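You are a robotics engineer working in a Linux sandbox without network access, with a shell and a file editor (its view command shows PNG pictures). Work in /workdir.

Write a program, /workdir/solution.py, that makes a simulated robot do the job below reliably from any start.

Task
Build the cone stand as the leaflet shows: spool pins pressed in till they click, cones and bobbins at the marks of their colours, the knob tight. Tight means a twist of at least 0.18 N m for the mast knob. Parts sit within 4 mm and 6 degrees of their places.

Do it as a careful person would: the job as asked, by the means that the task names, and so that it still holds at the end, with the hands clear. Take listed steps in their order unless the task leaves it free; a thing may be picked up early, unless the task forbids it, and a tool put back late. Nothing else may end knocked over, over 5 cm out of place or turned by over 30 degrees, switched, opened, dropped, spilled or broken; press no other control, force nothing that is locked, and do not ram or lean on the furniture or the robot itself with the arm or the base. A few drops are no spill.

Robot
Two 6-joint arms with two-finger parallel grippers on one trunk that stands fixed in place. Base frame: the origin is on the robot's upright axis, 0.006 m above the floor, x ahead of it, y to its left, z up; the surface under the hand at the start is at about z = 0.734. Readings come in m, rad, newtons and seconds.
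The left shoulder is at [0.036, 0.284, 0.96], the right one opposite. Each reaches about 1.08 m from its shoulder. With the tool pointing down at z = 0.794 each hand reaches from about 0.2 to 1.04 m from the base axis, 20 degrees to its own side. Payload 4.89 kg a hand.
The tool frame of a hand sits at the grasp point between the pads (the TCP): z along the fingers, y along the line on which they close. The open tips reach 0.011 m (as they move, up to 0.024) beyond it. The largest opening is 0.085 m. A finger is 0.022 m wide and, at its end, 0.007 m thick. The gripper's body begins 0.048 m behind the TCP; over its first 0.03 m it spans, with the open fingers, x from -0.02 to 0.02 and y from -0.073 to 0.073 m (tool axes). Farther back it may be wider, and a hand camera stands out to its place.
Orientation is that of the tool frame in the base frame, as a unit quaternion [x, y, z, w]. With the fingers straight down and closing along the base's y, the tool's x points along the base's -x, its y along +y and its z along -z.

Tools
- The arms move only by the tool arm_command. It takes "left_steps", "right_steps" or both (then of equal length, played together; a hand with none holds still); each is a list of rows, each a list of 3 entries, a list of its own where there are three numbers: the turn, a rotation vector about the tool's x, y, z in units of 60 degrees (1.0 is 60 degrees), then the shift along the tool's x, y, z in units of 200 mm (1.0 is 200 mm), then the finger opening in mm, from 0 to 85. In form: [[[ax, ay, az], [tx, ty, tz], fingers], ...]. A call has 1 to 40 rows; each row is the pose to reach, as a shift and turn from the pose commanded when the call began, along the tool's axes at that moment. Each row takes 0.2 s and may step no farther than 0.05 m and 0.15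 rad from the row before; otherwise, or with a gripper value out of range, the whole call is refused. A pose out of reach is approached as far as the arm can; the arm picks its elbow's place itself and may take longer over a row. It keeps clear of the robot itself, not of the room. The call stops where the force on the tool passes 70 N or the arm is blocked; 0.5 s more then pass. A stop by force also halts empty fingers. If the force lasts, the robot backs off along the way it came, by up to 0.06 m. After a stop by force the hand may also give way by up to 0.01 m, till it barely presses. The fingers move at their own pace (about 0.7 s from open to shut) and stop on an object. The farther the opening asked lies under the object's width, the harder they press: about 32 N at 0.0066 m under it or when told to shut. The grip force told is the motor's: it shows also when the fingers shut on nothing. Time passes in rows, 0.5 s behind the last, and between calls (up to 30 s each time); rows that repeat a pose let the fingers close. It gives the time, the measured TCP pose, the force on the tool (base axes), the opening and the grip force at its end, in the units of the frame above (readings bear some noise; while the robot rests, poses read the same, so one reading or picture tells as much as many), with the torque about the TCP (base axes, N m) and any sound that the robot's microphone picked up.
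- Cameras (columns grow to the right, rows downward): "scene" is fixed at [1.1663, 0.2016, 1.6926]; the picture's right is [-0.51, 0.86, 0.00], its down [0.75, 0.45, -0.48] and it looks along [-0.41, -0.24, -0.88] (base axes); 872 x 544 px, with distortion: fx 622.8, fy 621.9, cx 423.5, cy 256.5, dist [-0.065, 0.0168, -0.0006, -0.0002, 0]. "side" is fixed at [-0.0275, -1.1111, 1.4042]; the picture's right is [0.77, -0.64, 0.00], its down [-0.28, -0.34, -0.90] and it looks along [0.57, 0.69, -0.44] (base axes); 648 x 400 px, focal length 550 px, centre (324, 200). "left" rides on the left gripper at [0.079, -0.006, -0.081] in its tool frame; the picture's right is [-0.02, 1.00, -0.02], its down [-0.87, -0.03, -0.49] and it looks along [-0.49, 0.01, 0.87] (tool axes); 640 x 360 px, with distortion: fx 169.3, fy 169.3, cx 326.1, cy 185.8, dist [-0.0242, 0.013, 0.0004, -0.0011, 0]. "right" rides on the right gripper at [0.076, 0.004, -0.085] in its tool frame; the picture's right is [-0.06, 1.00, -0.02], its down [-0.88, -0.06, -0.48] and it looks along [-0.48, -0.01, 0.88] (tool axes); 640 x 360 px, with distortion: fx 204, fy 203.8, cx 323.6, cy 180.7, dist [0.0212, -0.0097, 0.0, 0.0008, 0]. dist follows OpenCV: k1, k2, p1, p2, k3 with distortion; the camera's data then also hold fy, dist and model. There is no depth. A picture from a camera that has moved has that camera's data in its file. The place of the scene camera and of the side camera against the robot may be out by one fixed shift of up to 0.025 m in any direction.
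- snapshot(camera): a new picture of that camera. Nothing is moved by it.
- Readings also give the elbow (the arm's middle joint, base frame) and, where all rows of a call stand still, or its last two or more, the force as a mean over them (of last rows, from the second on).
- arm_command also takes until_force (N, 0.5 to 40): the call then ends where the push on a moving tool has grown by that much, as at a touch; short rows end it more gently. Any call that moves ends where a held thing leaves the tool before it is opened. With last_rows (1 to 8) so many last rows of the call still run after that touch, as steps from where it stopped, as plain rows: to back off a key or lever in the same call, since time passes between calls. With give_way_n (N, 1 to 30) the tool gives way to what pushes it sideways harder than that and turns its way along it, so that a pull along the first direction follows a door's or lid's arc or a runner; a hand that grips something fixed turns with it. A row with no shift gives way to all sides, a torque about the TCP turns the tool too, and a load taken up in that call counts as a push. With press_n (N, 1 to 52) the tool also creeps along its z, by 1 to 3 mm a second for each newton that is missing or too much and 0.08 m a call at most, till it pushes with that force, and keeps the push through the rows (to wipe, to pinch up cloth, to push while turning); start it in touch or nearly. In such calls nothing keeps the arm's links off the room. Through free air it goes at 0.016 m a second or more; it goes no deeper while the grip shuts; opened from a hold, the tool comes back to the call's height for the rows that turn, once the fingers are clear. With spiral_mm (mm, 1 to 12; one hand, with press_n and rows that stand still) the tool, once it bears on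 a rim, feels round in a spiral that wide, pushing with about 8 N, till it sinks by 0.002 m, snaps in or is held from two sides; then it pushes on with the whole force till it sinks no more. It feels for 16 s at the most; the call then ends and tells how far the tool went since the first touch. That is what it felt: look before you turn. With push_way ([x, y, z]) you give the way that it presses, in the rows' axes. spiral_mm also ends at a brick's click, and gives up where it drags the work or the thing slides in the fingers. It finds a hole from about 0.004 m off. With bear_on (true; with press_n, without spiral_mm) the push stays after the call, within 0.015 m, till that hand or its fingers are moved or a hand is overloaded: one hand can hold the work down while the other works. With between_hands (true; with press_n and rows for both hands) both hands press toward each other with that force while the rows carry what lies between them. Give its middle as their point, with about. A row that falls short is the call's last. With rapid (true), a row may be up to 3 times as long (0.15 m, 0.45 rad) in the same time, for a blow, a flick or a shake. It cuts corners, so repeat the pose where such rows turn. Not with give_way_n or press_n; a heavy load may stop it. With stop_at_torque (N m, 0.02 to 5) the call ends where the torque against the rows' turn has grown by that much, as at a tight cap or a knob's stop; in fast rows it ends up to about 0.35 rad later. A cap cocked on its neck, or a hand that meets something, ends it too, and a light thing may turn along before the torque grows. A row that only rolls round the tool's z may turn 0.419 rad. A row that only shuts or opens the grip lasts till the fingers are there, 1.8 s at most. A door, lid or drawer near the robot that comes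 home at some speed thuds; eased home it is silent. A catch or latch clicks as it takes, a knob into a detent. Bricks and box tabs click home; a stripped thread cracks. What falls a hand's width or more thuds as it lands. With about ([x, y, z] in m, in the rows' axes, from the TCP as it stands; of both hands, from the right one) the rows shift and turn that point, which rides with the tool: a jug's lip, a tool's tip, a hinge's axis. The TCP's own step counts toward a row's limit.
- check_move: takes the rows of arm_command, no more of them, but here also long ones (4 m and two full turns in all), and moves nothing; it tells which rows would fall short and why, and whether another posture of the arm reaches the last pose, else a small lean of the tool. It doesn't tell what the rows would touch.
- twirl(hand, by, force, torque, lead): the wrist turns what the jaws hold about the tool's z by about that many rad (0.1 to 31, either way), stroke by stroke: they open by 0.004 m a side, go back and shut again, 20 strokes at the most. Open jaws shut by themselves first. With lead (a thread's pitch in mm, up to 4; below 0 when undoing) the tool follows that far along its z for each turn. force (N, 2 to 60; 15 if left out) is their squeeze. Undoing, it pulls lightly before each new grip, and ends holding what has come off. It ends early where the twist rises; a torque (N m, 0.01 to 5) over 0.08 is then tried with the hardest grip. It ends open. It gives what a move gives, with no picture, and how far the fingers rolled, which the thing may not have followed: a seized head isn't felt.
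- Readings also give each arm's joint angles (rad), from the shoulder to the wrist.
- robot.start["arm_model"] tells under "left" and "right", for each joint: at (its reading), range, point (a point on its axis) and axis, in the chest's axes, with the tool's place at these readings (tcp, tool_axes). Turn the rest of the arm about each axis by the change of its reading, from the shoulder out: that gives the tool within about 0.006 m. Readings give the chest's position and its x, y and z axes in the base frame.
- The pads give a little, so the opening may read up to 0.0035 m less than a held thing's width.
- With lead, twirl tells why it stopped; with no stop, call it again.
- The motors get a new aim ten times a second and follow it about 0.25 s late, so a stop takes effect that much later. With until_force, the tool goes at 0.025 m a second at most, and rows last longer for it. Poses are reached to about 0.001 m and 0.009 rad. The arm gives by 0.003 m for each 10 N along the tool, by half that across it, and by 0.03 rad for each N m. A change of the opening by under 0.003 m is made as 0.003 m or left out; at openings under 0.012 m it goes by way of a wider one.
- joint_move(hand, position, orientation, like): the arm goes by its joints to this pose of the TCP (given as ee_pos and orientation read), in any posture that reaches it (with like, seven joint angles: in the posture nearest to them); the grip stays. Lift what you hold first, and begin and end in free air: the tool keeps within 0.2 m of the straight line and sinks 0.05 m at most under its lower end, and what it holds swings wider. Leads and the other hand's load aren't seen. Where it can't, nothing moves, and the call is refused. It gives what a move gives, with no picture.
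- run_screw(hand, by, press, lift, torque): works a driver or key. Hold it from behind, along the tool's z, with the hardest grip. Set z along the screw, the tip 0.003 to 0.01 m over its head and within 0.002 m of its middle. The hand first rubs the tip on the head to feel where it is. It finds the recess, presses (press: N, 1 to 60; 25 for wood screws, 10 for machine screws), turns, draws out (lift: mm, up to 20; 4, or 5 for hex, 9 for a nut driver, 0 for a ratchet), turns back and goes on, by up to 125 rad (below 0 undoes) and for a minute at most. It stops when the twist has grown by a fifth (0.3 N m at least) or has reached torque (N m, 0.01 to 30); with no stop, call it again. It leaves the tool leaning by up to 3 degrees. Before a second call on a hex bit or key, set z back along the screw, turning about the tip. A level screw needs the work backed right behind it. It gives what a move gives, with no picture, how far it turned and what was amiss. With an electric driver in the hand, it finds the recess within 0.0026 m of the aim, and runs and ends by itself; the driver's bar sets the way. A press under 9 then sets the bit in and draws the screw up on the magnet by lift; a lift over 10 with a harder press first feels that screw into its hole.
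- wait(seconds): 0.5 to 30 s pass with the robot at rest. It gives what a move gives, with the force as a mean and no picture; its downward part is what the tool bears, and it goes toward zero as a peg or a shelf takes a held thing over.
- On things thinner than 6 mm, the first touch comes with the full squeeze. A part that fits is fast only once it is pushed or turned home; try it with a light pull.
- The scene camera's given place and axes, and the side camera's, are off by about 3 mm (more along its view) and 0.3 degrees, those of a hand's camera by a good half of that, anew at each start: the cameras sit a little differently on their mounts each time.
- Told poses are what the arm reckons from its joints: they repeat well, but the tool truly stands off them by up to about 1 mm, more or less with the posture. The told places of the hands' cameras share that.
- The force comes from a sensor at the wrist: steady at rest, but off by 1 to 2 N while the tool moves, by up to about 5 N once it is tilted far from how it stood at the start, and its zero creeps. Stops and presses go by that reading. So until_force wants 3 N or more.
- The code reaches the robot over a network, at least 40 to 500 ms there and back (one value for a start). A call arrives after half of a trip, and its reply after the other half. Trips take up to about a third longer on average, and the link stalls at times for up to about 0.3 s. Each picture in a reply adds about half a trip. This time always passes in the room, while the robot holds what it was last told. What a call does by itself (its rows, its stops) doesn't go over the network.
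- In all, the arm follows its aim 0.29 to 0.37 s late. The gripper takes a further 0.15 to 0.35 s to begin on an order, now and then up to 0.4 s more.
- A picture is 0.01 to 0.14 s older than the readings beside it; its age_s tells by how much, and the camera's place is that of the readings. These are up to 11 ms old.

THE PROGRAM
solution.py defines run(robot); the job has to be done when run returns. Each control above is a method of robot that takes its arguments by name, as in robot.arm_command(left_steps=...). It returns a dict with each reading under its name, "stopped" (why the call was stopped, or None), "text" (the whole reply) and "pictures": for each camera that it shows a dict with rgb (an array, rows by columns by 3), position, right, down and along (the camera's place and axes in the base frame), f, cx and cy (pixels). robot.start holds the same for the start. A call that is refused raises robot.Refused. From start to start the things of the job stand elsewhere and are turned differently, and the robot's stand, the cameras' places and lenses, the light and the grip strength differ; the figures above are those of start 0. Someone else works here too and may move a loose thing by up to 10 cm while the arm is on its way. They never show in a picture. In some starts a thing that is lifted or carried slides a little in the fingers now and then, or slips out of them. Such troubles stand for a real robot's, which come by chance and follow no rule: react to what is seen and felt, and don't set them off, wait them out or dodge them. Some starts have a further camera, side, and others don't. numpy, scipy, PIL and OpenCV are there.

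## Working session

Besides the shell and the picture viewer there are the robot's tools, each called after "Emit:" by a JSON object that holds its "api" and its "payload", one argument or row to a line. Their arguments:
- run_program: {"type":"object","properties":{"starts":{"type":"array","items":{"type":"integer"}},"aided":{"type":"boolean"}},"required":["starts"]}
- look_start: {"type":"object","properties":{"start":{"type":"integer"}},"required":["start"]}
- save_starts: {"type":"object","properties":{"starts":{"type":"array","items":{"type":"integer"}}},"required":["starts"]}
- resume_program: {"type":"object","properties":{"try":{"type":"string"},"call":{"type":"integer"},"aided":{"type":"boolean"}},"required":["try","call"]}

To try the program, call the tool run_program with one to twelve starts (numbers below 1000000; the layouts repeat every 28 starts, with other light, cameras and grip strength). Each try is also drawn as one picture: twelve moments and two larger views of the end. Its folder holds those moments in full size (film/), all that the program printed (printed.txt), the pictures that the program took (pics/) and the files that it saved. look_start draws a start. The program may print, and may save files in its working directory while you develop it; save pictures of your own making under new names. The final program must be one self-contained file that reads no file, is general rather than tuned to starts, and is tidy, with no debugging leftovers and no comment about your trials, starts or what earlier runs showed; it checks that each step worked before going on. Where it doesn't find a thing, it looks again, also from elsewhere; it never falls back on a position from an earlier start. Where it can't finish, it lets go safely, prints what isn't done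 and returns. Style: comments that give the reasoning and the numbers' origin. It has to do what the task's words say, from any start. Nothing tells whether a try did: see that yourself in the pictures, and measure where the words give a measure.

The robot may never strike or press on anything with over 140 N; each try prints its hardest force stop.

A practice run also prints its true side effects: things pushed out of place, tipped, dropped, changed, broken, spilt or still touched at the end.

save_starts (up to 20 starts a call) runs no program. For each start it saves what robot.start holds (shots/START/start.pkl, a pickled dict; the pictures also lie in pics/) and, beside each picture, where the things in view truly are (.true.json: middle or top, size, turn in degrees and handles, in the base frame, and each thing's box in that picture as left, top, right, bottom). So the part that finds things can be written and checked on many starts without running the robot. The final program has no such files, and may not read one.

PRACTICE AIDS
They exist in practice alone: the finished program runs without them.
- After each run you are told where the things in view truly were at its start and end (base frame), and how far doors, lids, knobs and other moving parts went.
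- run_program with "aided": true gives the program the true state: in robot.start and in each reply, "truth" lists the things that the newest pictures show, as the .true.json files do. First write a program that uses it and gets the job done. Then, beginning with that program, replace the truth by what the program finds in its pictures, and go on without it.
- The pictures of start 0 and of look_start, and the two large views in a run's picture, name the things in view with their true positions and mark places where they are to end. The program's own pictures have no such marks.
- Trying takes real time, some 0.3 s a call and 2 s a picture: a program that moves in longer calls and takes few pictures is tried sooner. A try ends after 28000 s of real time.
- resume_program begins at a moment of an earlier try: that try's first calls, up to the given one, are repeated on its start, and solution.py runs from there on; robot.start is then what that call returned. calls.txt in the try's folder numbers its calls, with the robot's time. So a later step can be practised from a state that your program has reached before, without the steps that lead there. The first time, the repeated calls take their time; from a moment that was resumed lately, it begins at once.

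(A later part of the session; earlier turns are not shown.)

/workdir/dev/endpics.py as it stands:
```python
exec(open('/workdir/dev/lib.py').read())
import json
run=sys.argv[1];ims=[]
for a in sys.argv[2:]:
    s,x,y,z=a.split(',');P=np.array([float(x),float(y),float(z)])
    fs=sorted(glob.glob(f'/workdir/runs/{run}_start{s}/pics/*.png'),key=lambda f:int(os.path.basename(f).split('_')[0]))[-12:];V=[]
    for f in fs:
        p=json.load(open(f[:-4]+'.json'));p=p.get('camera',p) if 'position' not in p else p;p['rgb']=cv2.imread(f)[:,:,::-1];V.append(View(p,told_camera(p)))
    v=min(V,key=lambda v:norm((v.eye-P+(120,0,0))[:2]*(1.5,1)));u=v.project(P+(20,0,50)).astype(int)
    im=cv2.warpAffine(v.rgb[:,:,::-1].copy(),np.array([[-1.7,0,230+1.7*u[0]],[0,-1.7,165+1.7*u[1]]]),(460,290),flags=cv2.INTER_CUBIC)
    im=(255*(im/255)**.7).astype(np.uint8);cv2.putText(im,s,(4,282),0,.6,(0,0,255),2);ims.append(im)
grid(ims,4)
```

View /workdir/v/a.png

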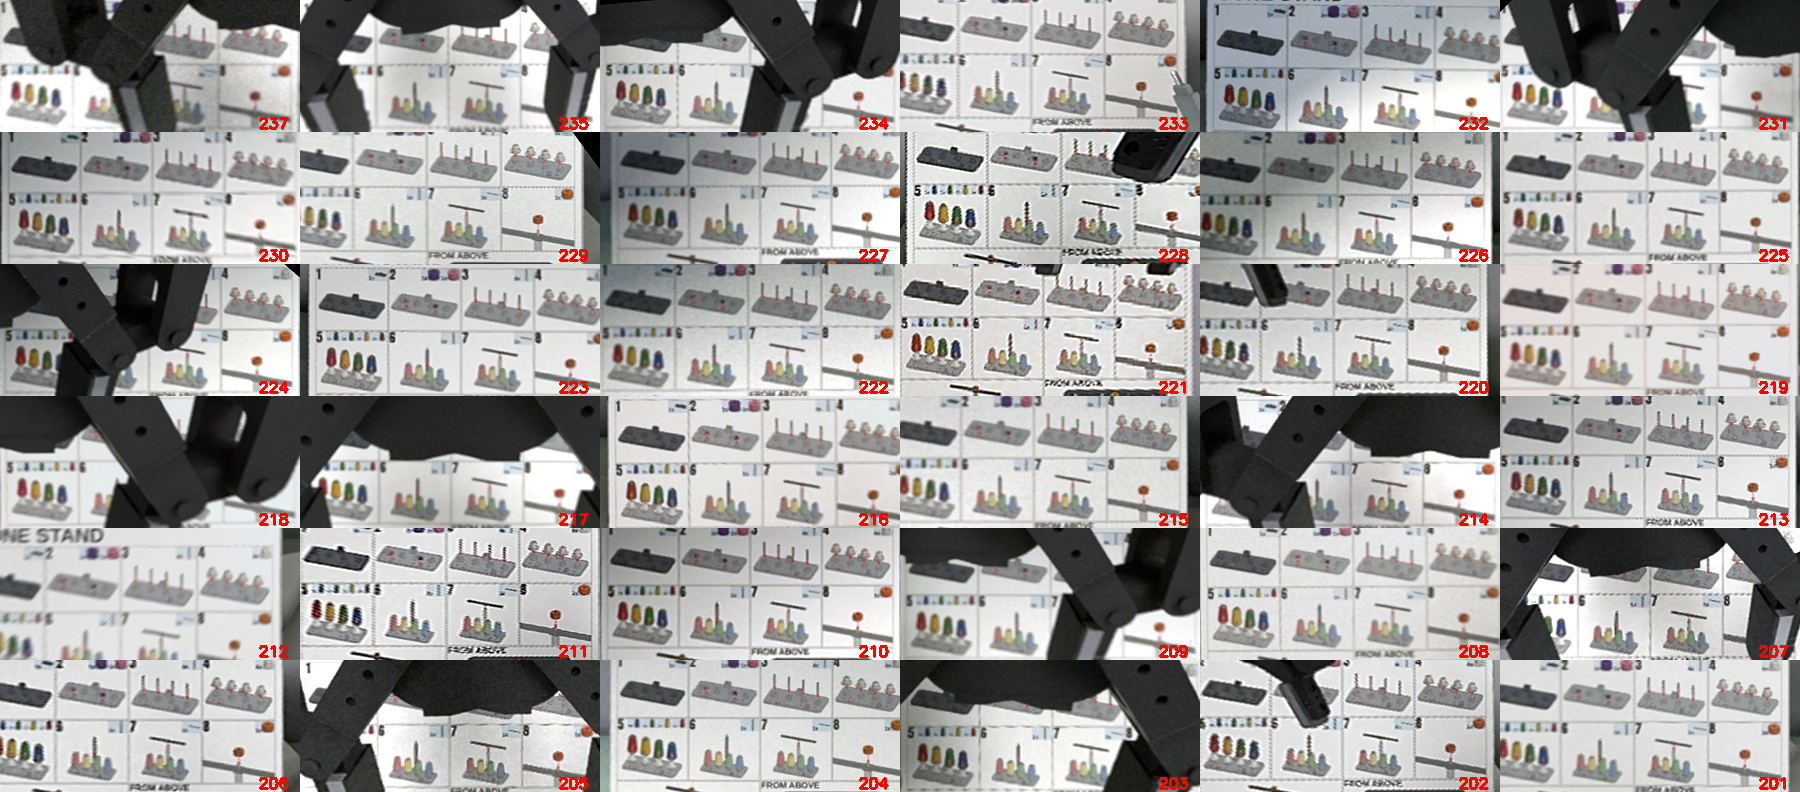

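View /workdir/runs/035_start244/film.png

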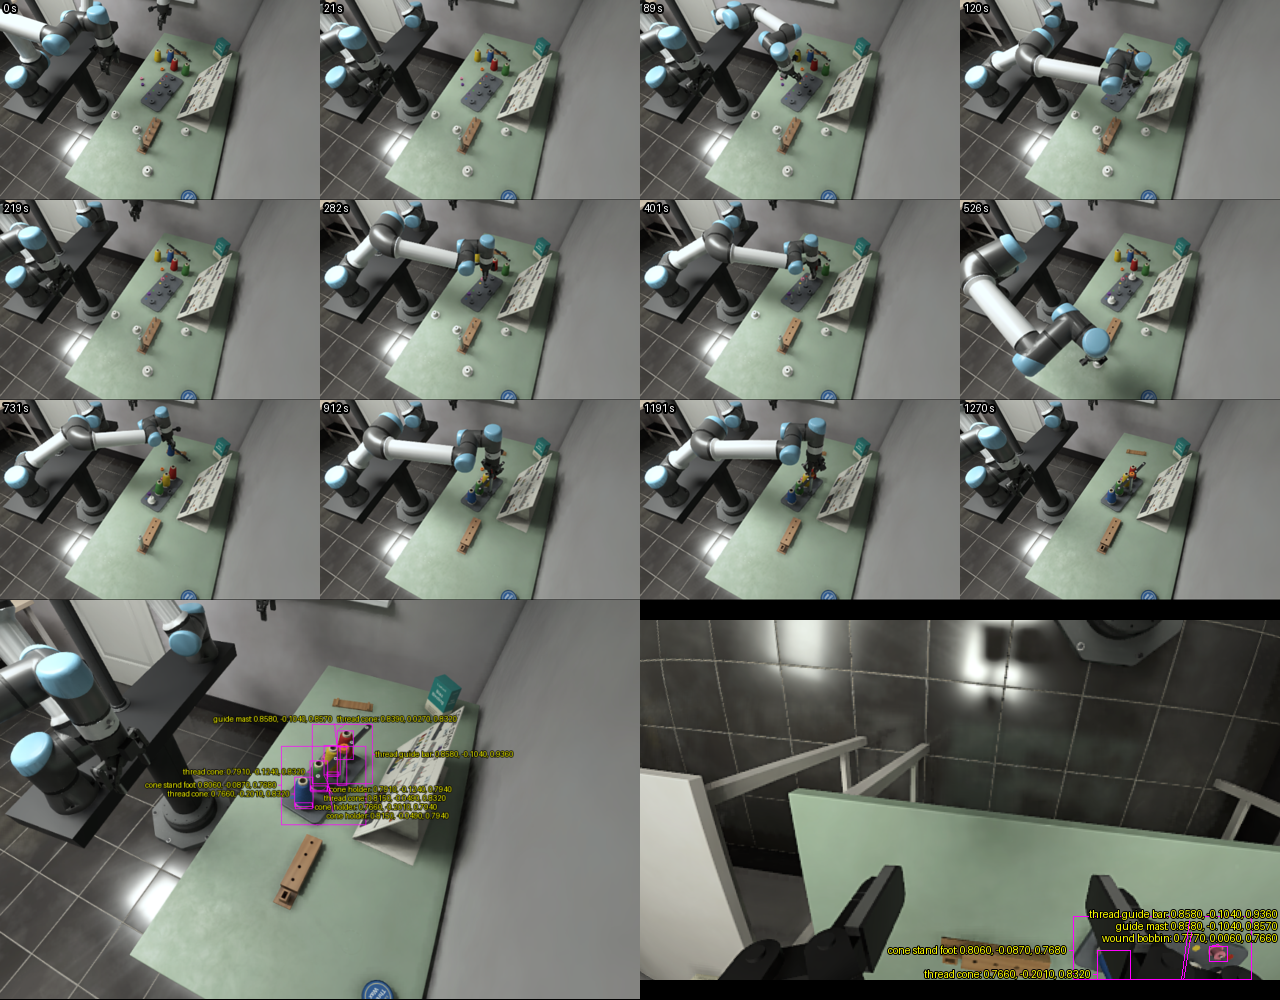

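Emit:
{"api": "run_program", "payload": {
  "starts": [247,248,249,250,251,252,253,254,255,256]
}}

```text
start 247: the program ran to its end; ended at 1282 s after 497 calls; force stops 0; side effects: none; picture: runs/036_start247/film.png
truly, at the start (base frame, m): cone stand foot middle [0.813, -0.22, 0.76], turned 80.0 degrees; cone holder middle [0.826, -0.567, 0.755], turned -92.0 degrees; thread cone middle [0.876, 0.108, 0.789], turned 15.0 degrees; cone holder middle [0.792, -0.654, 0.755], turned 140.0 degrees; thread cone middle [0.682, 0.041, 0.789], turned -108.0 degrees; cone holder middle [0.678, -0.436, 0.755], turned 140.0 degrees; thread cone middle [0.951, -0.012, 0.789], turned 98.0 degrees; cone holder middle [0.943, -0.231, 0.755], turned 173.0 degrees; thread cone middle [0.828, 0.025, 0.789], turned -109.0 degrees; wound bobbin middle [0.663, -0.101, 0.743], turned -112.0 degrees; wound bobbin middle [0.658, -0.139, 0.743], turned -36.0 degrees; guide mast middle [0.94, -0.549, 0.842], turned 99.0 degrees; thread guide bar middle [0.736, 0.274, 0.746], turned 121.0 degrees; spool pin middle [0.913, -0.373, 0.781], turned -73.0 degrees; spool pin middle [0.919, -0.415, 0.781], turned 131.0 degrees; spool pin middle [0.926, -0.457, 0.781], turned 56.0 degrees
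truly, at the end (base frame, m): cone stand foot middle [0.813, -0.22, 0.76], turned 80.0 degrees; cone holder middle [0.824, -0.18, 0.787], turned -55.0 degrees; thread cone middle [0.796, -0.342, 0.825], turned 95.0 degrees; cone holder middle [0.808, -0.261, 0.787], turned -167.0 degrees; thread cone middle [0.808, -0.261, 0.825], turned -87.0 degrees; cone holder middle [0.795, -0.343, 0.787], turned 175.0 degrees; thread cone middle [0.824, -0.179, 0.825], turned -164.0 degrees; cone holder middle [0.837, -0.099, 0.787], turned -150.0 degrees; thread cone middle [0.837, -0.099, 0.825], turned -103.0 degrees; wound bobbin middle [0.857, -0.311, 0.757], turned -166.0 degrees; wound bobbin middle [0.884, -0.148, 0.757], turned -45.0 degrees; guide mast middle [0.757, -0.21, 0.852], turned -101.0 degrees; thread guide bar middle [0.757, -0.21, 0.933], turned 78.0 degrees; spool pin middle [0.809, -0.262, 0.791], turned -62.0 degrees; spool pin middle [0.795, -0.343, 0.791], turned -158.0 degrees; spool pin middle [0.837, -0.098, 0.791], turned 158.0 degrees
Setback: the knob is not where it was
Setback: the knob is not where it was
Setback: the bar cannot be brought to its place as it is held
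Setback: the bar cannot be brought to its place as it is held
The cone stand is built.

start 248: the program ran to its end; ended at 1637 s after 627 calls; force stops 0; side effects: none; picture: runs/036_start248/film.png
truly, at the start (base frame, m): cone stand foot middle [0.847, -0.074, 0.761], turned -75.0 degrees; cone holder middle [0.791, -0.369, 0.757], turned 42.0 degrees; thread cone middle [0.786, 0.115, 0.788], turned 178.0 degrees; cone holder middle [0.647, -0.334, 0.757], turned 97.0 degrees; thread cone middle [0.681, 0.238, 0.788], turned -112.0 degrees; cone holder middle [0.614, -0.051, 0.757], turned -146.0 degrees; thread cone middle [0.669, 0.125, 0.788], turned -63.0 degrees; cone holder middle [0.769, -0.279, 0.757], turned 18.0 degrees; thread cone middle [0.907, 0.255, 0.788], turned 56.0 degrees; wound bobbin middle [0.681, -0.169, 0.746], turned -176.0 degrees; wound bobbin middle [0.61, 0.133, 0.746], turned 83.0 degrees; guide mast middle [0.966, -0.493, 0.837], turned 93.0 degrees; thread guide bar middle [0.901, 0.339, 0.758], turned -17.0 degrees; spool pin middle [0.957, -0.331, 0.781], turned -167.0 degrees; spool pin middle [0.959, -0.37, 0.781], turned -114.0 degrees; spool pin middle [0.961, -0.409, 0.781], turned -67.0 degrees
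truly, at the end (base frame, m): cone stand foot middle [0.847, -0.074, 0.761], turned -75.0 degrees; cone holder middle [0.874, -0.184, 0.786], turned 11.0 degrees; thread cone middle [0.817, 0.036, 0.821], turned 148.0 degrees; cone holder middle [0.836, -0.037, 0.786], turned 158.0 degrees; thread cone middle [0.836, -0.037, 0.821], turned -81.0 degrees; cone holder middle [0.817, 0.035, 0.786], turned -146.0 degrees; thread cone middle [0.853, -0.111, 0.821], turned -139.0 degrees; cone holder middle [0.854, -0.111, 0.786], turned -5.0 degrees; thread cone middle [0.874, -0.184, 0.821], turned 101.0 degrees; wound bobbin middle [0.777, -0.013, 0.759], turned -169.0 degrees; wound bobbin middle [0.815, -0.16, 0.759], turned -44.0 degrees; guide mast middle [0.898, -0.061, 0.846], turned 103.0 degrees; thread guide bar middle [0.898, -0.061, 0.92], turned -77.0 degrees; spool pin middle [0.817, 0.036, 0.79], turned -142.0 degrees; spool pin middle [0.874, -0.185, 0.79], turned 93.0 degrees; spool pin middle [0.835, -0.038, 0.79], turned -55.0 degrees
Setback: the green cone is not where it was
Setback: the purple bobbin slipped out of the fingers
Setback: the holder slipped out of the fingers
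Setback: the bar slipped out of the fingers
The cone stand is built.

start 249: the program ran to its end; ended at 1182 s after 439 calls; force stops 0; side effects: none; picture: runs/036_start249/film.png
truly, at the start (base frame, m): cone stand foot middle [0.826, -0.018, 0.769], turned 163.0 degrees; cone holder middle [0.961, -0.398, 0.764], turned 58.0 degrees; thread cone middle [0.765, 0.14, 0.797], turned -153.0 degrees; cone holder middle [0.634, -0.177, 0.764], turned -108.0 degrees; thread cone middle [0.61, 0.256, 0.797], turned 19.0 degrees; cone holder middle [0.863, -0.241, 0.764], turned 79.0 degrees; thread cone middle [0.846, 0.244, 0.797], turned -86.0 degrees; cone holder middle [0.656, -0.287, 0.764], turned 66.0 degrees; thread cone middle [0.686, 0.149, 0.797], turned 65.0 degrees; wound bobbin middle [0.61, -0.027, 0.752], turned -43.0 degrees; wound bobbin middle [0.629, 0.096, 0.752], turned -21.0 degrees; guide mast middle [0.825, -0.501, 0.847], turned 96.0 degrees; thread guide bar middle [0.737, 0.425, 0.752], turned -158.0 degrees; spool pin middle [0.806, -0.333, 0.789], turned -72.0 degrees; spool pin middle [0.811, -0.373, 0.789], turned 129.0 degrees; spool pin middle [0.815, -0.413, 0.789], turned -151.0 degrees
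truly, at the end (base frame, m): cone stand foot middle [0.826, -0.018, 0.769], turned 163.0 degrees; cone holder middle [0.714, 0.019, 0.794], turned -168.0 degrees; thread cone middle [0.939, -0.051, 0.831], turned -140.0 degrees; cone holder middle [0.79, -0.005, 0.794], turned -94.0 degrees; thread cone middle [0.864, -0.027, 0.831], turned 2.0 degrees; cone holder middle [0.864, -0.027, 0.794], turned 92.0 degrees; thread cone middle [0.79, -0.005, 0.831], turned -102.0 degrees; cone holder middle [0.94, -0.051, 0.794], turned 79.0 degrees; thread cone middle [0.715, 0.019, 0.831], turned 63.0 degrees; wound bobbin middle [0.918, 0.011, 0.767], turned -29.0 degrees; wound bobbin middle [0.767, 0.058, 0.767], turned 37.0 degrees; guide mast middle [0.811, -0.07, 0.857], turned 162.0 degrees; thread guide bar middle [0.811, -0.07, 0.934], turned 161.0 degrees; spool pin middle [0.941, -0.051, 0.799], turned 69.0 degrees; spool pin middle [0.865, -0.027, 0.799], turned -136.0 degrees; spool pin middle [0.789, -0.004, 0.799], turned -40.0 degrees
The cone stand is built.

start 250: the program ran to its end; ended at 1434 s after 554 calls; force stops 0; side effects: none; picture: runs/036_start250/film.png
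truly, at the start (base frame, m): cone stand foot middle [0.832, 0.035, 0.758], turned -80.0 degrees; cone holder middle [0.764, -0.289, 0.753], turned 104.0 degrees; thread cone middle [0.696, 0.192, 0.786], turned 27.0 degrees; cone holder middle [0.691, 0.023, 0.753], turned -125.0 degrees; thread cone middle [1.003, 0.253, 0.786], turned 147.0 degrees; cone holder middle [0.857, -0.184, 0.753], turned 20.0 degrees; thread cone middle [0.892, 0.242, 0.786], turned 1.0 degrees; cone holder middle [1.058, -0.342, 0.753], turned 62.0 degrees; thread cone middle [0.728, 0.288, 0.786], turned -106.0 degrees; wound bobbin middle [0.639, 0.141, 0.741], turned 32.0 degrees; wound bobbin middle [0.809, 0.286, 0.741], turned -100.0 degrees; guide mast middle [0.916, -0.399, 0.837], turned 91.0 degrees; thread guide bar middle [0.823, 0.534, 0.741], turned 26.0 degrees; spool pin middle [0.944, -0.218, 0.779], turned -157.0 degrees; spool pin middle [0.941, -0.259, 0.779], turned 36.0 degrees; spool pin middle [0.939, -0.3, 0.779], turned 119.0 degrees
truly, at the end (base frame, m): cone stand foot middle [0.832, 0.034, 0.758], turned -80.0 degrees; cone holder middle [0.85, -0.083, 0.784], turned 160.0 degrees; thread cone middle [0.808, 0.153, 0.821], turned -7.0 degrees; cone holder middle [0.836, -0.005, 0.784], turned -98.0 degrees; thread cone middle [0.821, 0.074, 0.821], turned 112.0 degrees; cone holder middle [0.808, 0.152, 0.784], turned -104.0 degrees; thread cone middle [0.836, -0.006, 0.821], turned -19.0 degrees; cone holder middle [0.822, 0.074, 0.784], turned 147.0 degrees; thread cone middle [0.851, -0.082, 0.821], turned 9.0 degrees; wound bobbin middle [0.763, 0.104, 0.756], turned 28.0 degrees; wound bobbin middle [0.791, -0.054, 0.756], turned -150.0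 degrees; guide mast middle [0.886, 0.044, 0.846], turned 98.0 degrees; thread guide bar middle [0.886, 0.044, 0.924], turned 100.0 degrees; spool pin middle [0.822, 0.073, 0.788], turned -144.0 degrees; spool pin middle [0.809, 0.152, 0.788], turned 20.0 degrees; spool pin middle [0.836, -0.005, 0.788], turned 147.0 degrees
Setback: the holder is not where it was
Setback: the holder is not where it was
Setback: the green cone slipped out of the fingers
The cone stand is built.

start 251: the program ran to its end; ended at 1292 s after 499 calls; force stops 0; side effects: none; picture: runs/036_start251/film.png
truly, at the start (base frame, m): cone stand foot middle [0.853, -0.003, 0.768], turned -77.0 degrees; cone holder middle [0.737, -0.257, 0.763], turned -117.0 degrees; thread cone middle [0.782, 0.287, 0.797], turned 178.0 degrees; cone holder middle [0.742, -0.504, 0.763], turned 99.0 degrees; thread cone middle [0.742, 0.197, 0.797], turned -100.0 degrees; cone holder middle [0.981, -0.391, 0.763], turned -99.0 degrees; thread cone middle [0.598, 0.19, 0.797], turned -99.0 degrees; cone holder middle [0.628, -0.085, 0.763], turned 138.0 degrees; thread cone middle [0.907, 0.234, 0.797], turned -94.0 degrees; wound bobbin middle [0.586, -0.002, 0.751], turned -73.0 degrees; wound bobbin middle [0.706, 0.03, 0.751], turned -19.0 degrees; guide mast middle [0.875, -0.387, 0.851], turned 86.0 degrees; thread guide bar middle [0.743, 0.42, 0.757], turned 152.0 degrees; spool pin middle [0.889, -0.209, 0.789], turned -24.0 degrees; spool pin middle [0.886, -0.252, 0.789], turned 172.0 degrees; spool pin middle [0.882, -0.295, 0.789], turned -61.0 degrees
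truly, at the end (base frame, m): cone stand foot middle [0.853, -0.003, 0.768], turned -77.0 degrees; cone holder middle [0.88, -0.124, 0.795], turned -147.0 degrees; thread cone middle [0.822, 0.119, 0.834], turned 132.0 degrees; cone holder middle [0.86, -0.043, 0.795], turned 38.0 degrees; thread cone middle [0.841, 0.038, 0.834], turned -131.0 degrees; cone holder middle [0.821, 0.119, 0.795], turned -55.0 degrees; thread cone middle [0.859, -0.043, 0.834], turned -131.0 degrees; cone holder middle [0.841, 0.038, 0.795], turned 136.0 degrees; thread cone middle [0.88, -0.124, 0.834], turned -140.0 degrees; wound bobbin middle [0.777, 0.065, 0.765], turned -58.0 degrees; wound bobbin middle [0.816, -0.097, 0.765], turned -35.0 degrees; guide mast middle [0.909, 0.011, 0.86], turned 102.0 degrees; thread guide bar middle [0.909, 0.011, 0.942], turned -79.0 degrees; spool pin middle [0.86, -0.044, 0.799], turned 173.0 degrees; spool pin middle [0.822, 0.118, 0.799], turned -80.0 degrees; spool pin middle [0.88, -0.125, 0.799], turned 46.0 degrees
Setback: the fingers shut to 11 mm on the mast, not to 19
Setback: the leaflet is not where it was
The cone stand is built.

start 252: the program ran to its end; ended at 974 s after 403 calls; force stops 0; side effects: none; picture: runs/036_start252/film.png
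truly, at the start (base frame, m): cone stand foot middle [0.803, -0.164, 0.756], turned -95.0 degrees; cone holder middle [0.779, -0.457, 0.751], turned -19.0 degrees; thread cone middle [0.668, 0.127, 0.783], turned -106.0 degrees; cone holder middle [0.637, -0.622, 0.751], turned 174.0 degrees; thread cone middle [0.927, 0.086, 0.783], turned -22.0 degrees; cone holder middle [0.674, -0.481, 0.751], turned -158.0 degrees; thread cone middle [0.77, 0.043, 0.783], turned 77.0 degrees; cone holder middle [0.588, -0.565, 0.751], turned 91.0 degrees; thread cone middle [0.799, 0.113, 0.783], turned 127.0 degrees; wound bobbin middle [0.638, 0.015, 0.74], turned 163.0 degrees; wound bobbin middle [0.603, -0.369, 0.74], turned 0.0 degrees; guide mast middle [0.855, -0.598, 0.832], turned 98.0 degrees; thread guide bar middle [0.763, 0.262, 0.753], turned 14.0 degrees; spool pin middle [0.86, -0.443, 0.776], turned 105.0 degrees; spool pin middle [0.863, -0.482, 0.776], turned 72.0 degrees; spool pin middle [0.866, -0.521, 0.776], turned 53.0 degrees
truly, at the end (base frame, m): cone stand foot middle [0.803, -0.164, 0.756], turned -95.0 degrees; cone holder middle [0.797, -0.202, 0.781], turned 37.0 degrees; thread cone middle [0.81, -0.05, 0.816], turned -125.0 degrees; cone holder middle [0.81, -0.05, 0.781], turned -100.0 degrees; thread cone middle [0.805, -0.125, 0.816], turned -87.0 degrees; cone holder middle [0.805, -0.125, 0.781], turned -102.0 degrees; thread cone middle [0.798, -0.202, 0.816], turned 73.0 degrees; cone holder middle [0.792, -0.278, 0.781], turned 161.0 degrees; thread cone middle [0.791, -0.278, 0.816], turned 153.0 degrees; wound bobbin middle [0.757, -0.083, 0.754], turned 144.0 degrees; wound bobbin middle [0.744, -0.235, 0.754], turned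 26.0 degrees; guide mast middle [0.855, -0.168, 0.84], turned 84.0 degrees; thread guide bar middle [0.856, -0.168, 0.915], turned 84.0 degrees; spool pin middle [0.81, -0.05, 0.784], turned 21.0 degrees; spool pin middle [0.792, -0.277, 0.784], turned 153.0 degrees; spool pin middle [0.798, -0.202, 0.784], turned 134.0 degrees
The cone stand is built.

start 253: the program ran to its end; ended at 1165 s after 494 calls; force stops 0; side effects: none; picture: runs/036_start253/film.png
truly, at the start (base frame, m): cone stand foot middle [0.874, -0.081, 0.758], turned -55.0 degrees; cone holder middle [0.697, -0.258, 0.754], turned -95.0 degrees; thread cone middle [0.943, 0.201, 0.785], turned -90.0 degrees; cone holder middle [0.702, -0.467, 0.754], turned -53.0 degrees; thread cone middle [0.674, 0.129, 0.785], turned -98.0 degrees; cone holder middle [0.659, -0.352, 0.754], turned 13.0 degrees; thread cone middle [0.834, 0.135, 0.785], turned -102.0 degrees; cone holder middle [0.778, -0.337, 0.754], turned -115.0 degrees; thread cone middle [0.838, 0.242, 0.785], turned 95.0 degrees; wound bobbin middle [0.662, -0.032, 0.743], turned 162.0 degrees; wound bobbin middle [0.727, -0.145, 0.743], turned -164.0 degrees; guide mast middle [1.005, -0.484, 0.833], turned 113.0 degrees; thread guide bar middle [0.765, 0.392, 0.743], turned -164.0 degrees; spool pin middle [0.942, -0.335, 0.778], turned -167.0 degrees; spool pin middle [0.957, -0.371, 0.778], turned -52.0 degrees; spool pin middle [0.972, -0.407, 0.778], turned -166.0 degrees
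truly, at the end (base frame, m): cone stand foot middle [0.874, -0.081, 0.758], turned -55.0 degrees; cone holder middle [0.894, -0.114, 0.783], turned -107.0 degrees; thread cone middle [0.806, 0.01, 0.818], turned -99.0 degrees; cone holder middle [0.937, -0.175, 0.783], turned -46.0 degrees; thread cone middle [0.849, -0.052, 0.818], turned -153.0 degrees; cone holder middle [0.807, 0.01, 0.783], turned 4.0 degrees; thread cone middle [0.893, -0.114, 0.818], turned -142.0 degrees; cone holder middle [0.85, -0.052, 0.783], turned -124.0 degrees; thread cone middle [0.937, -0.175, 0.818], turned 131.0 degrees; wound bobbin middle [0.788, -0.05, 0.756], turned 167.0 degrees; wound bobbin middle [0.875, -0.173, 0.756], turned -174.0 degrees; guide mast middle [0.916, -0.051, 0.842], turned 124.0 degrees; thread guide bar middle [0.916, -0.051, 0.915], turned 121.0 degrees; spool pin middle [0.894, -0.114, 0.787], turned -95.0 degrees; spool pin middle [0.937, -0.175, 0.786], turned 20.0 degrees; spool pin middle [0.85, -0.052, 0.786], turned -93.0 degrees
Setback: the bar slipped out of the fingers
The cone stand is built.

start 254: the program ran to its end; ended at 2952 s after 948 calls; force stops 0; side effects: none; picture: runs/036_start254/film.png
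truly, at the start (base frame, m): cone stand foot middle [0.829, 0.042, 0.756], turned -82.0 degrees; cone holder middle [0.774, -0.251, 0.752], turned 58.0 degrees; thread cone middle [0.67, 0.319, 0.782], turned -122.0 degrees; cone holder middle [0.807, -0.35, 0.752], turned -54.0 degrees; thread cone middle [0.92, 0.331, 0.782], turned -60.0 degrees; cone holder middle [0.973, 0.031, 0.752], turned 111.0 degrees; thread cone middle [0.865, 0.242, 0.782], turned 86.0 degrees; cone holder middle [0.677, -0.251, 0.752], turned -43.0 degrees; thread cone middle [0.759, 0.258, 0.782], turned 107.0 degrees; wound bobbin middle [0.702, 0.046, 0.741], turned 44.0 degrees; wound bobbin middle [0.658, 0.148, 0.741], turned 95.0 degrees; guide mast middle [0.917, -0.303, 0.828], turned 100.0 degrees; thread guide bar middle [0.762, 0.513, 0.743], turned -101.0 degrees; spool pin middle [0.89, -0.15, 0.775], turned -65.0 degrees; spool pin middle [0.897, -0.187, 0.775], turned 111.0 degrees; spool pin middle [0.903, -0.223, 0.775], turned -166.0 degrees
truly, at the end (base frame, m): cone stand foot middle [0.829, 0.042, 0.756], turned -82.0 degrees; cone holder middle [0.812, 0.149, 0.78], turned -72.0 degrees; thread cone middle [0.812, 0.15, 0.813], turned -175.0 degrees; cone holder middle [0.831, 0.006, 0.78], turned -1.0 degrees; thread cone middle [0.822, 0.077, 0.813], turned -82.0 degrees; cone holder middle [0.822, 0.077, 0.78], turned -172.0 degrees; thread cone middle [0.971, 0.082, 0.757], turned -4.0 degrees; cone holder middle [0.841, -0.066, 0.78], turned 10.0 degrees; thread cone middle [0.84, -0.066, 0.813], turned 85.0 degrees; wound bobbin middle [0.769, 0.107, 0.754], turned 37.0 degrees; wound bobbin middle [0.789, -0.037, 0.754], turned 87.0 degrees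; guide mast middle [0.917, -0.303, 0.828], turned 100.0 degrees; thread guide bar middle [0.762, 0.513, 0.743], turned -101.0 degrees; spool pin middle [0.822, 0.077, 0.783], turned 97.0 degrees; spool pin middle [0.841, -0.066, 0.783], turned -41.0 degrees; spool pin middle [0.812, 0.15, 0.783], turned -63.0 degrees
Setback: the holder is not where it was
Setback: the holder slipped out of the fingers
Setback: the green cone slipped out of the fingers
Setback: no hand can get at the next cone or its place
Setback: no hand can get at the next cone or its place
Setback: no hand can get at the next cone or its place
Setback: no hand can get at the next cone or its place
Setback: no hand can get at the next cone or its place
Setback: no hand can get at the next cone or its place
Setback: no hand can get at the next cone or its place
Setback: the green cone is not to be seen
Setback: the green cone is not to be seen
Setback: the green cone is not to be seen
Setback: no hand can get at the next cone or its place
Setback: the green cone is not to be seen
Setback: the green cone is not to be seen
Setback: the green cone is not to be seen
Setback: the green cone is not to be seen
Setback: the green cone is not to be seen
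Stopped: Setback('the green cone is not to be seen')
Not done: mast not placed, green cone not placed, bar not placed, knob not placed, no last check

start 255: the program ran to its end; ended at 2032 s after 894 calls; force stops 0; side effects: none; picture: runs/036_start255/film.png
truly, at the start (base frame, m): cone stand foot middle [0.867, 0.028, 0.771], turned -91.0 degrees; cone holder middle [0.74, 0.035, 0.766], turned 28.0 degrees; thread cone middle [0.642, 0.23, 0.799], turned -173.0 degrees; cone holder middle [1.077, -0.271, 0.766], turned 173.0 degrees; thread cone middle [0.847, 0.305, 0.799], turned -8.0 degrees; cone holder middle [0.716, -0.313, 0.766], turned 107.0 degrees; thread cone middle [0.917, 0.234, 0.799], turned -88.0 degrees; cone holder middle [0.652, -0.22, 0.766], turned -128.0 degrees; thread cone middle [0.728, 0.176, 0.799], turned -167.0 degrees; wound bobbin middle [0.686, 0.12, 0.754], turned -155.0 degrees; wound bobbin middle [0.63, -0.025, 0.754], turned 176.0 degrees; guide mast middle [0.908, -0.336, 0.85], turned 129.0 degrees; thread guide bar middle [0.68, 0.452, 0.762], turned 40.0 degrees; spool pin middle [0.801, -0.204, 0.792], turned 65.0 degrees; spool pin middle [0.827, -0.236, 0.792], turned -31.0 degrees; spool pin middle [0.852, -0.268, 0.792], turned 103.0 degrees
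truly, at the end (base frame, m): cone stand foot middle [0.867, -0.016, 0.771], turned -104.0 degrees; cone holder middle [0.874, 0.023, 0.797], turned -15.0 degrees; thread cone middle [0.894, 0.1, 0.834], turned -96.0 degrees; cone holder middle [0.835, -0.129, 0.797], turned 176.0 degrees; thread cone middle [0.874, 0.023, 0.834], turned 113.0 degrees; cone holder middle [0.854, -0.053, 0.797], turned 139.0 degrees; thread cone middle [0.854, -0.053, 0.834], turned -87.0 degrees; cone holder middle [0.894, 0.099, 0.797], turned -132.0 degrees; thread cone middle [0.835, -0.129, 0.834], turned -166.0 degrees; wound bobbin middle [0.832, 0.075, 0.769], turned -78.0 degrees; wound bobbin middle [0.795, -0.079, 0.769], turned 112.0 degrees; guide mast middle [0.92, -0.029, 0.859], turned 76.0 degrees; thread guide bar middle [0.92, -0.029, 0.936], turned -108.0 degrees; spool pin middle [0.855, -0.053, 0.801], turned 117.0 degrees; spool pin middle [0.894, 0.1, 0.801], turned 64.0 degrees; spool pin middle [0.874, 0.023, 0.801], turned 155.0 degrees
Setback: the purple bobbin is not where it was
Setback: the purple bobbin is not where it was
Setback: the red cone has left its seat
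Setback: the red cone slipped out of the fingers
The cone stand is built.

start 256: the program ran to its end; ended at 1110 s after 435 calls; force stops 0; side effects: none; picture: runs/036_start256/film.png
truly, at the start (base frame, m): cone stand foot middle [0.81, -0.093, 0.761], turned -81.0 degrees; cone holder middle [0.741, -0.351, 0.757], turned 20.0 degrees; thread cone middle [0.728, 0.173, 0.789], turned -157.0 degrees; cone holder middle [0.759, -0.47, 0.757], turned 39.0 degrees; thread cone middle [0.965, 0.073, 0.789], turned -164.0 degrees; cone holder middle [0.635, -0.121, 0.757], turned -51.0 degrees; thread cone middle [0.86, 0.131, 0.789], turned -46.0 degrees; cone holder middle [0.624, -0.322, 0.757], turned -21.0 degrees; thread cone middle [0.694, 0.102, 0.789], turned -112.0 degrees; wound bobbin middle [0.673, 0.012, 0.745], turned -7.0 degrees; wound bobbin middle [0.641, -0.22, 0.745], turned -95.0 degrees; guide mast middle [0.9, -0.5, 0.839], turned 104.0 degrees; thread guide bar middle [0.78, 0.278, 0.757], turned -166.0 degrees; spool pin middle [0.838, -0.351, 0.782], turned -96.0 degrees; spool pin middle [0.848, -0.39, 0.782], turned -137.0 degrees; spool pin middle [0.858, -0.429, 0.782], turned 142.0 degrees
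truly, at the end (base frame, m): cone stand foot middle [0.81, -0.093, 0.761], turned -81.0 degrees; cone holder middle [0.79, 0.023, 0.787], turned 75.0 degrees; thread cone middle [0.79, 0.023, 0.824], turned 167.0 degrees; cone holder middle [0.814, -0.132, 0.787], turned 109.0 degrees; thread cone middle [0.802, -0.055, 0.824], turned -135.0 degrees; cone holder middle [0.825, -0.209, 0.787], turned -102.0 degrees; thread cone middle [0.814, -0.132, 0.824], turned 8.0 degrees; cone holder middle [0.802, -0.055, 0.787], turned 101.0 degrees; thread cone middle [0.825, -0.209, 0.824], turned 167.0 degrees; wound bobbin middle [0.745, -0.024, 0.759], turned -13.0 degrees; wound bobbin middle [0.769, -0.178, 0.759], turned -86.0 degrees; guide mast middle [0.863, -0.085, 0.848], turned 97.0 degrees; thread guide bar middle [0.863, -0.085, 0.925], turned -83.0 degrees; spool pin middle [0.825, -0.209, 0.791], turned 168.0 degrees; spool pin middle [0.814, -0.132, 0.791], turned 127.0 degrees; spool pin middle [0.802, -0.055, 0.791], turned -118.0 degrees
The cone stand is built.
```

```bash
cd /workdir; md5sum solution.py; cp solution.py dev/solution_v11_final.py; python dev/endpics.py 036 247,813,-220,760 248,847,-74,761 249,826,-18,769 250,832,34,758 251,853,-3,768 252,803,-164,756 253,874,-81,758 254,869,42,716 255,867,-16,771 256,810,-93,761; cat dev/at.py
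```

```text
dcb7bd66b41b03019846f0dc7fd1a41d  solution.py
# at.py RUNDIR x,y,z halfsize cols n1 n2 ... : crops of the pictures round a point
exec(open('/workdir/dev/lib.py').read())
import json
run=sys.argv[1];P=np.array(list(map(float,sys.argv[2].split(','))));half=float(sys.argv[3]);cols=int(sys.argv[4]);ims=[];W=1600//cols
for n in sys.argv[5:]:
    f=glob.glob(f'/workdir/runs/{run}/pics/{int(n):03d}_*t.png')[0]
    p=json.load(open(f[:-4]+'.json'));p=p.get('camera',p) if 'position' not in p else p;p['rgb']=cv2.imread(f)[:,:,::-1];v=View(p,told_camera(p))
    u=v.project(P);k=W/2/(p['f']*half/max((P-v.eye)@v.camera[:3,2],30))
    im=cv2.warpAffine(v.rgb[:,:,::-1].copy(),np.array([[-k,0,W/2+k*u[0]],[0,-k,W/2+k*u[1]]]),(W,W),flags=cv2.INTER_CUBIC)
    im=(255*(im/255)**.7).astype(np.uint8);cv2.putText(im,os.path.basename(f)[:-4],(4,W-6),0,.5,(0,0,255),1);ims.append(im)
grid(ims,cols)
```

View /workdir/v/m.png

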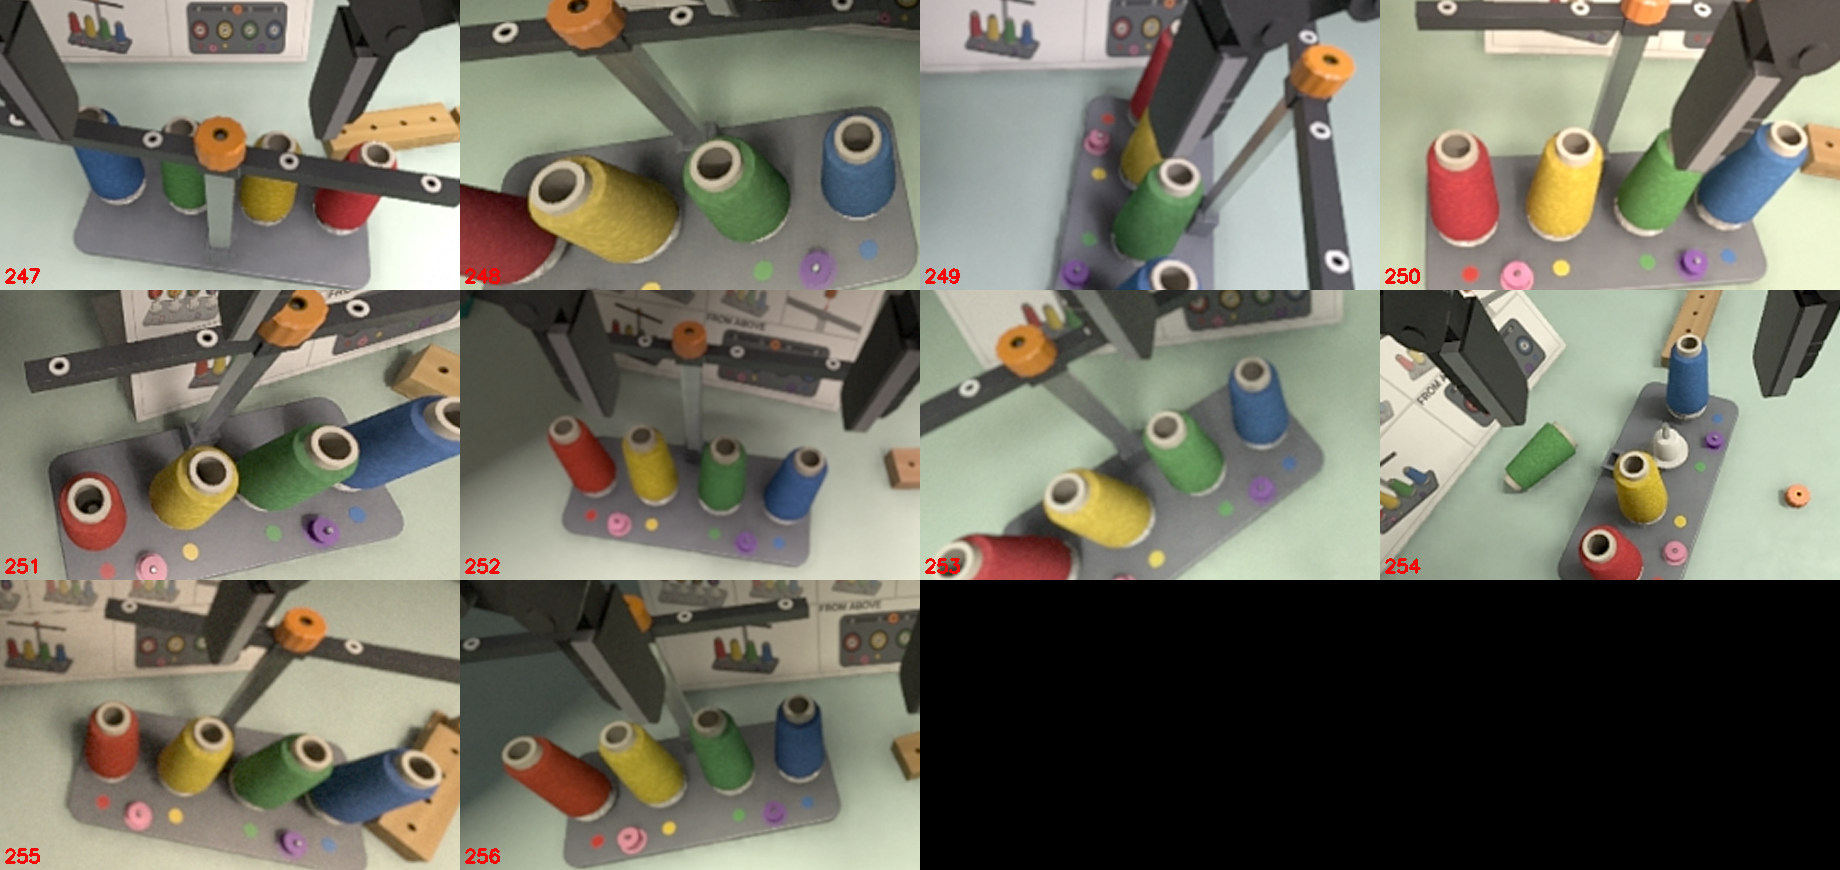

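View /workdir/runs/036_start254/film.png

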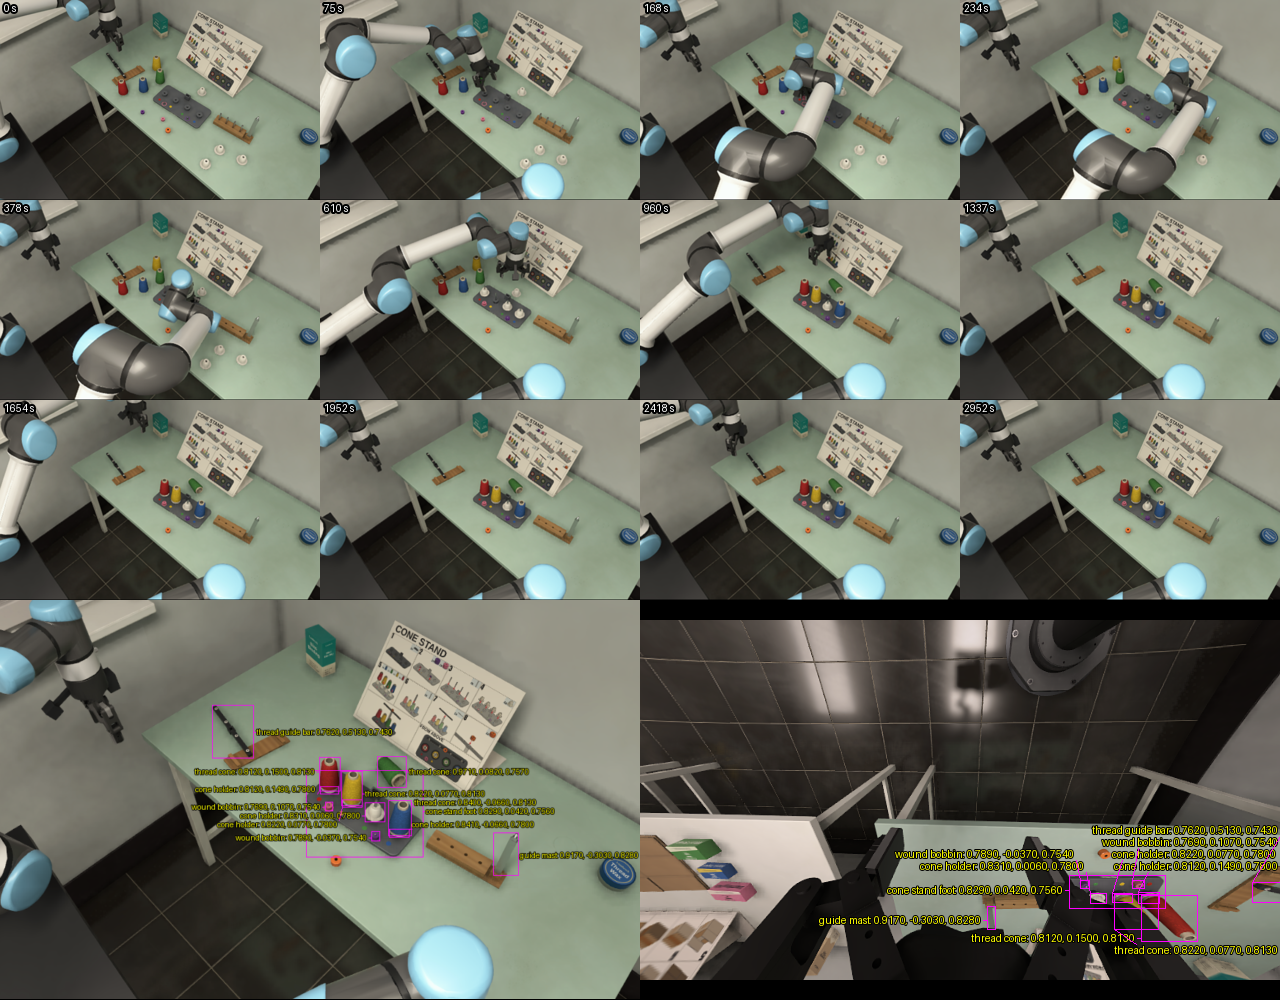

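Emit:
{"api": "save_starts", "payload": {
  "starts": [254,255,247,251]
}}

```text
shots/254: start.pkl, pics/000_scene.true.json, pics/000_right.true.json, pics/000_left.true.json, pics/000_side.true.json
shots/255: start.pkl, pics/000_scene.true.json, pics/000_right.true.json, pics/000_left.true.json, pics/000_side.true.json
shots/247: start.pkl, pics/000_scene.true.json, pics/000_right.true.json, pics/000_left.true.json, pics/000_side.true.json
shots/251: start.pkl, pics/000_scene.true.json, pics/000_right.true.json, pics/000_left.true.json, pics/000_side.true.json
```

```bash
cd /workdir; cat dev/fallplan.py; ls runs/036_start254/pics/*.png | sed 's/.*\///' | sort -n | tail -25 | tr '\n' ' '
```

```text
# offline: plans the moves that bring each dropped part of the dataset home
exec(open('/workdir/dev/lib.py').read())
from multiprocessing import Pool
C=pickle.load(open('/workdir/dev/drops.pkl','rb'))
def go(i):
    c=C[i];r,B,t=drop_scene(c);S=B.scene
    if c.get('pose') is None: return None
    t.attach(None,c['pose']);t.lost=False;out=['%d %s t%.0f low%.1f (%.0f,%.0f):'%(i,t.kind,tilt(t.frame)/DEG,apply(t.frame,t.shape.corners)[:,2].min()-S.table,*t.middle[:2])];t0=time.process_time()
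    for o in S.loose():
        if o is not t and o.kind==t.kind and t.kind in('pin','holder'): o.kind='x'+o.kind
    if not [s for s in S.seats if not s.part and s.takes(t)]:
        if t.kind!='bar': return None
        m,=S.all('mast');S.seats+=B.seats_for('mast');S.seats[-1].fill(m);m.lost=False;S.seats+=B.seats_for('bar')
    if t.kind in('mast','bar'):
        for o,at in zip(S.all('cone'),BOSSES): o.attach(S.foot,S.foot.frame@frame(S.scale*np.r_[at,34]));S.seats.append(Seat('cone',S.foot,o.local));S.seats[-1].part=o
        S.things=[o for o in S.things if o not in S.loose() or o.kind in('mast','bar','knob')]
    for k in range(6):
        try: m=B.planner.choose([s for s in S.seats if not s.part and s.takes(t)])
        except Setback as e: out.append('FAIL');break
        P=m.seat.frame();out.append('%s%s c%.1f l%.0f>%s'%('' if m.part is t else 'CLEAR '+str(m.part)+' ',m.arm.side[0],m.cost,m.pose[4]/DEG,'seat' if m.seat.base else 't%.0f'%(tilt(P)/DEG)))
        if m.seat.base: break
        m.part.attach(None,P)
    return ' '.join(out)+' cpu %.0f'%(time.process_time()-t0)
I=[i for k in sys.argv[1:] for i,c in enumerate(C) if k in (c['kind'],str(i))]
with Pool(2) as p:
    for x in p.imap(go,I):
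        if x: print(x,flush=True)
957_right.png 959_right.png 961_right.png 963_right.png 965_right.png 967_right.png 971_left.png 973_left.png 975_left.png 977_left.png 979_left.png 982_right.png 984_right.png 988_left.png 990_left.png 992_left.png 994_left.png 996_left.png 998_left.png 1001_right.png 1003_right.png 1005_right.png 1007_right.png 1009_right.png 1011_right.png 
```

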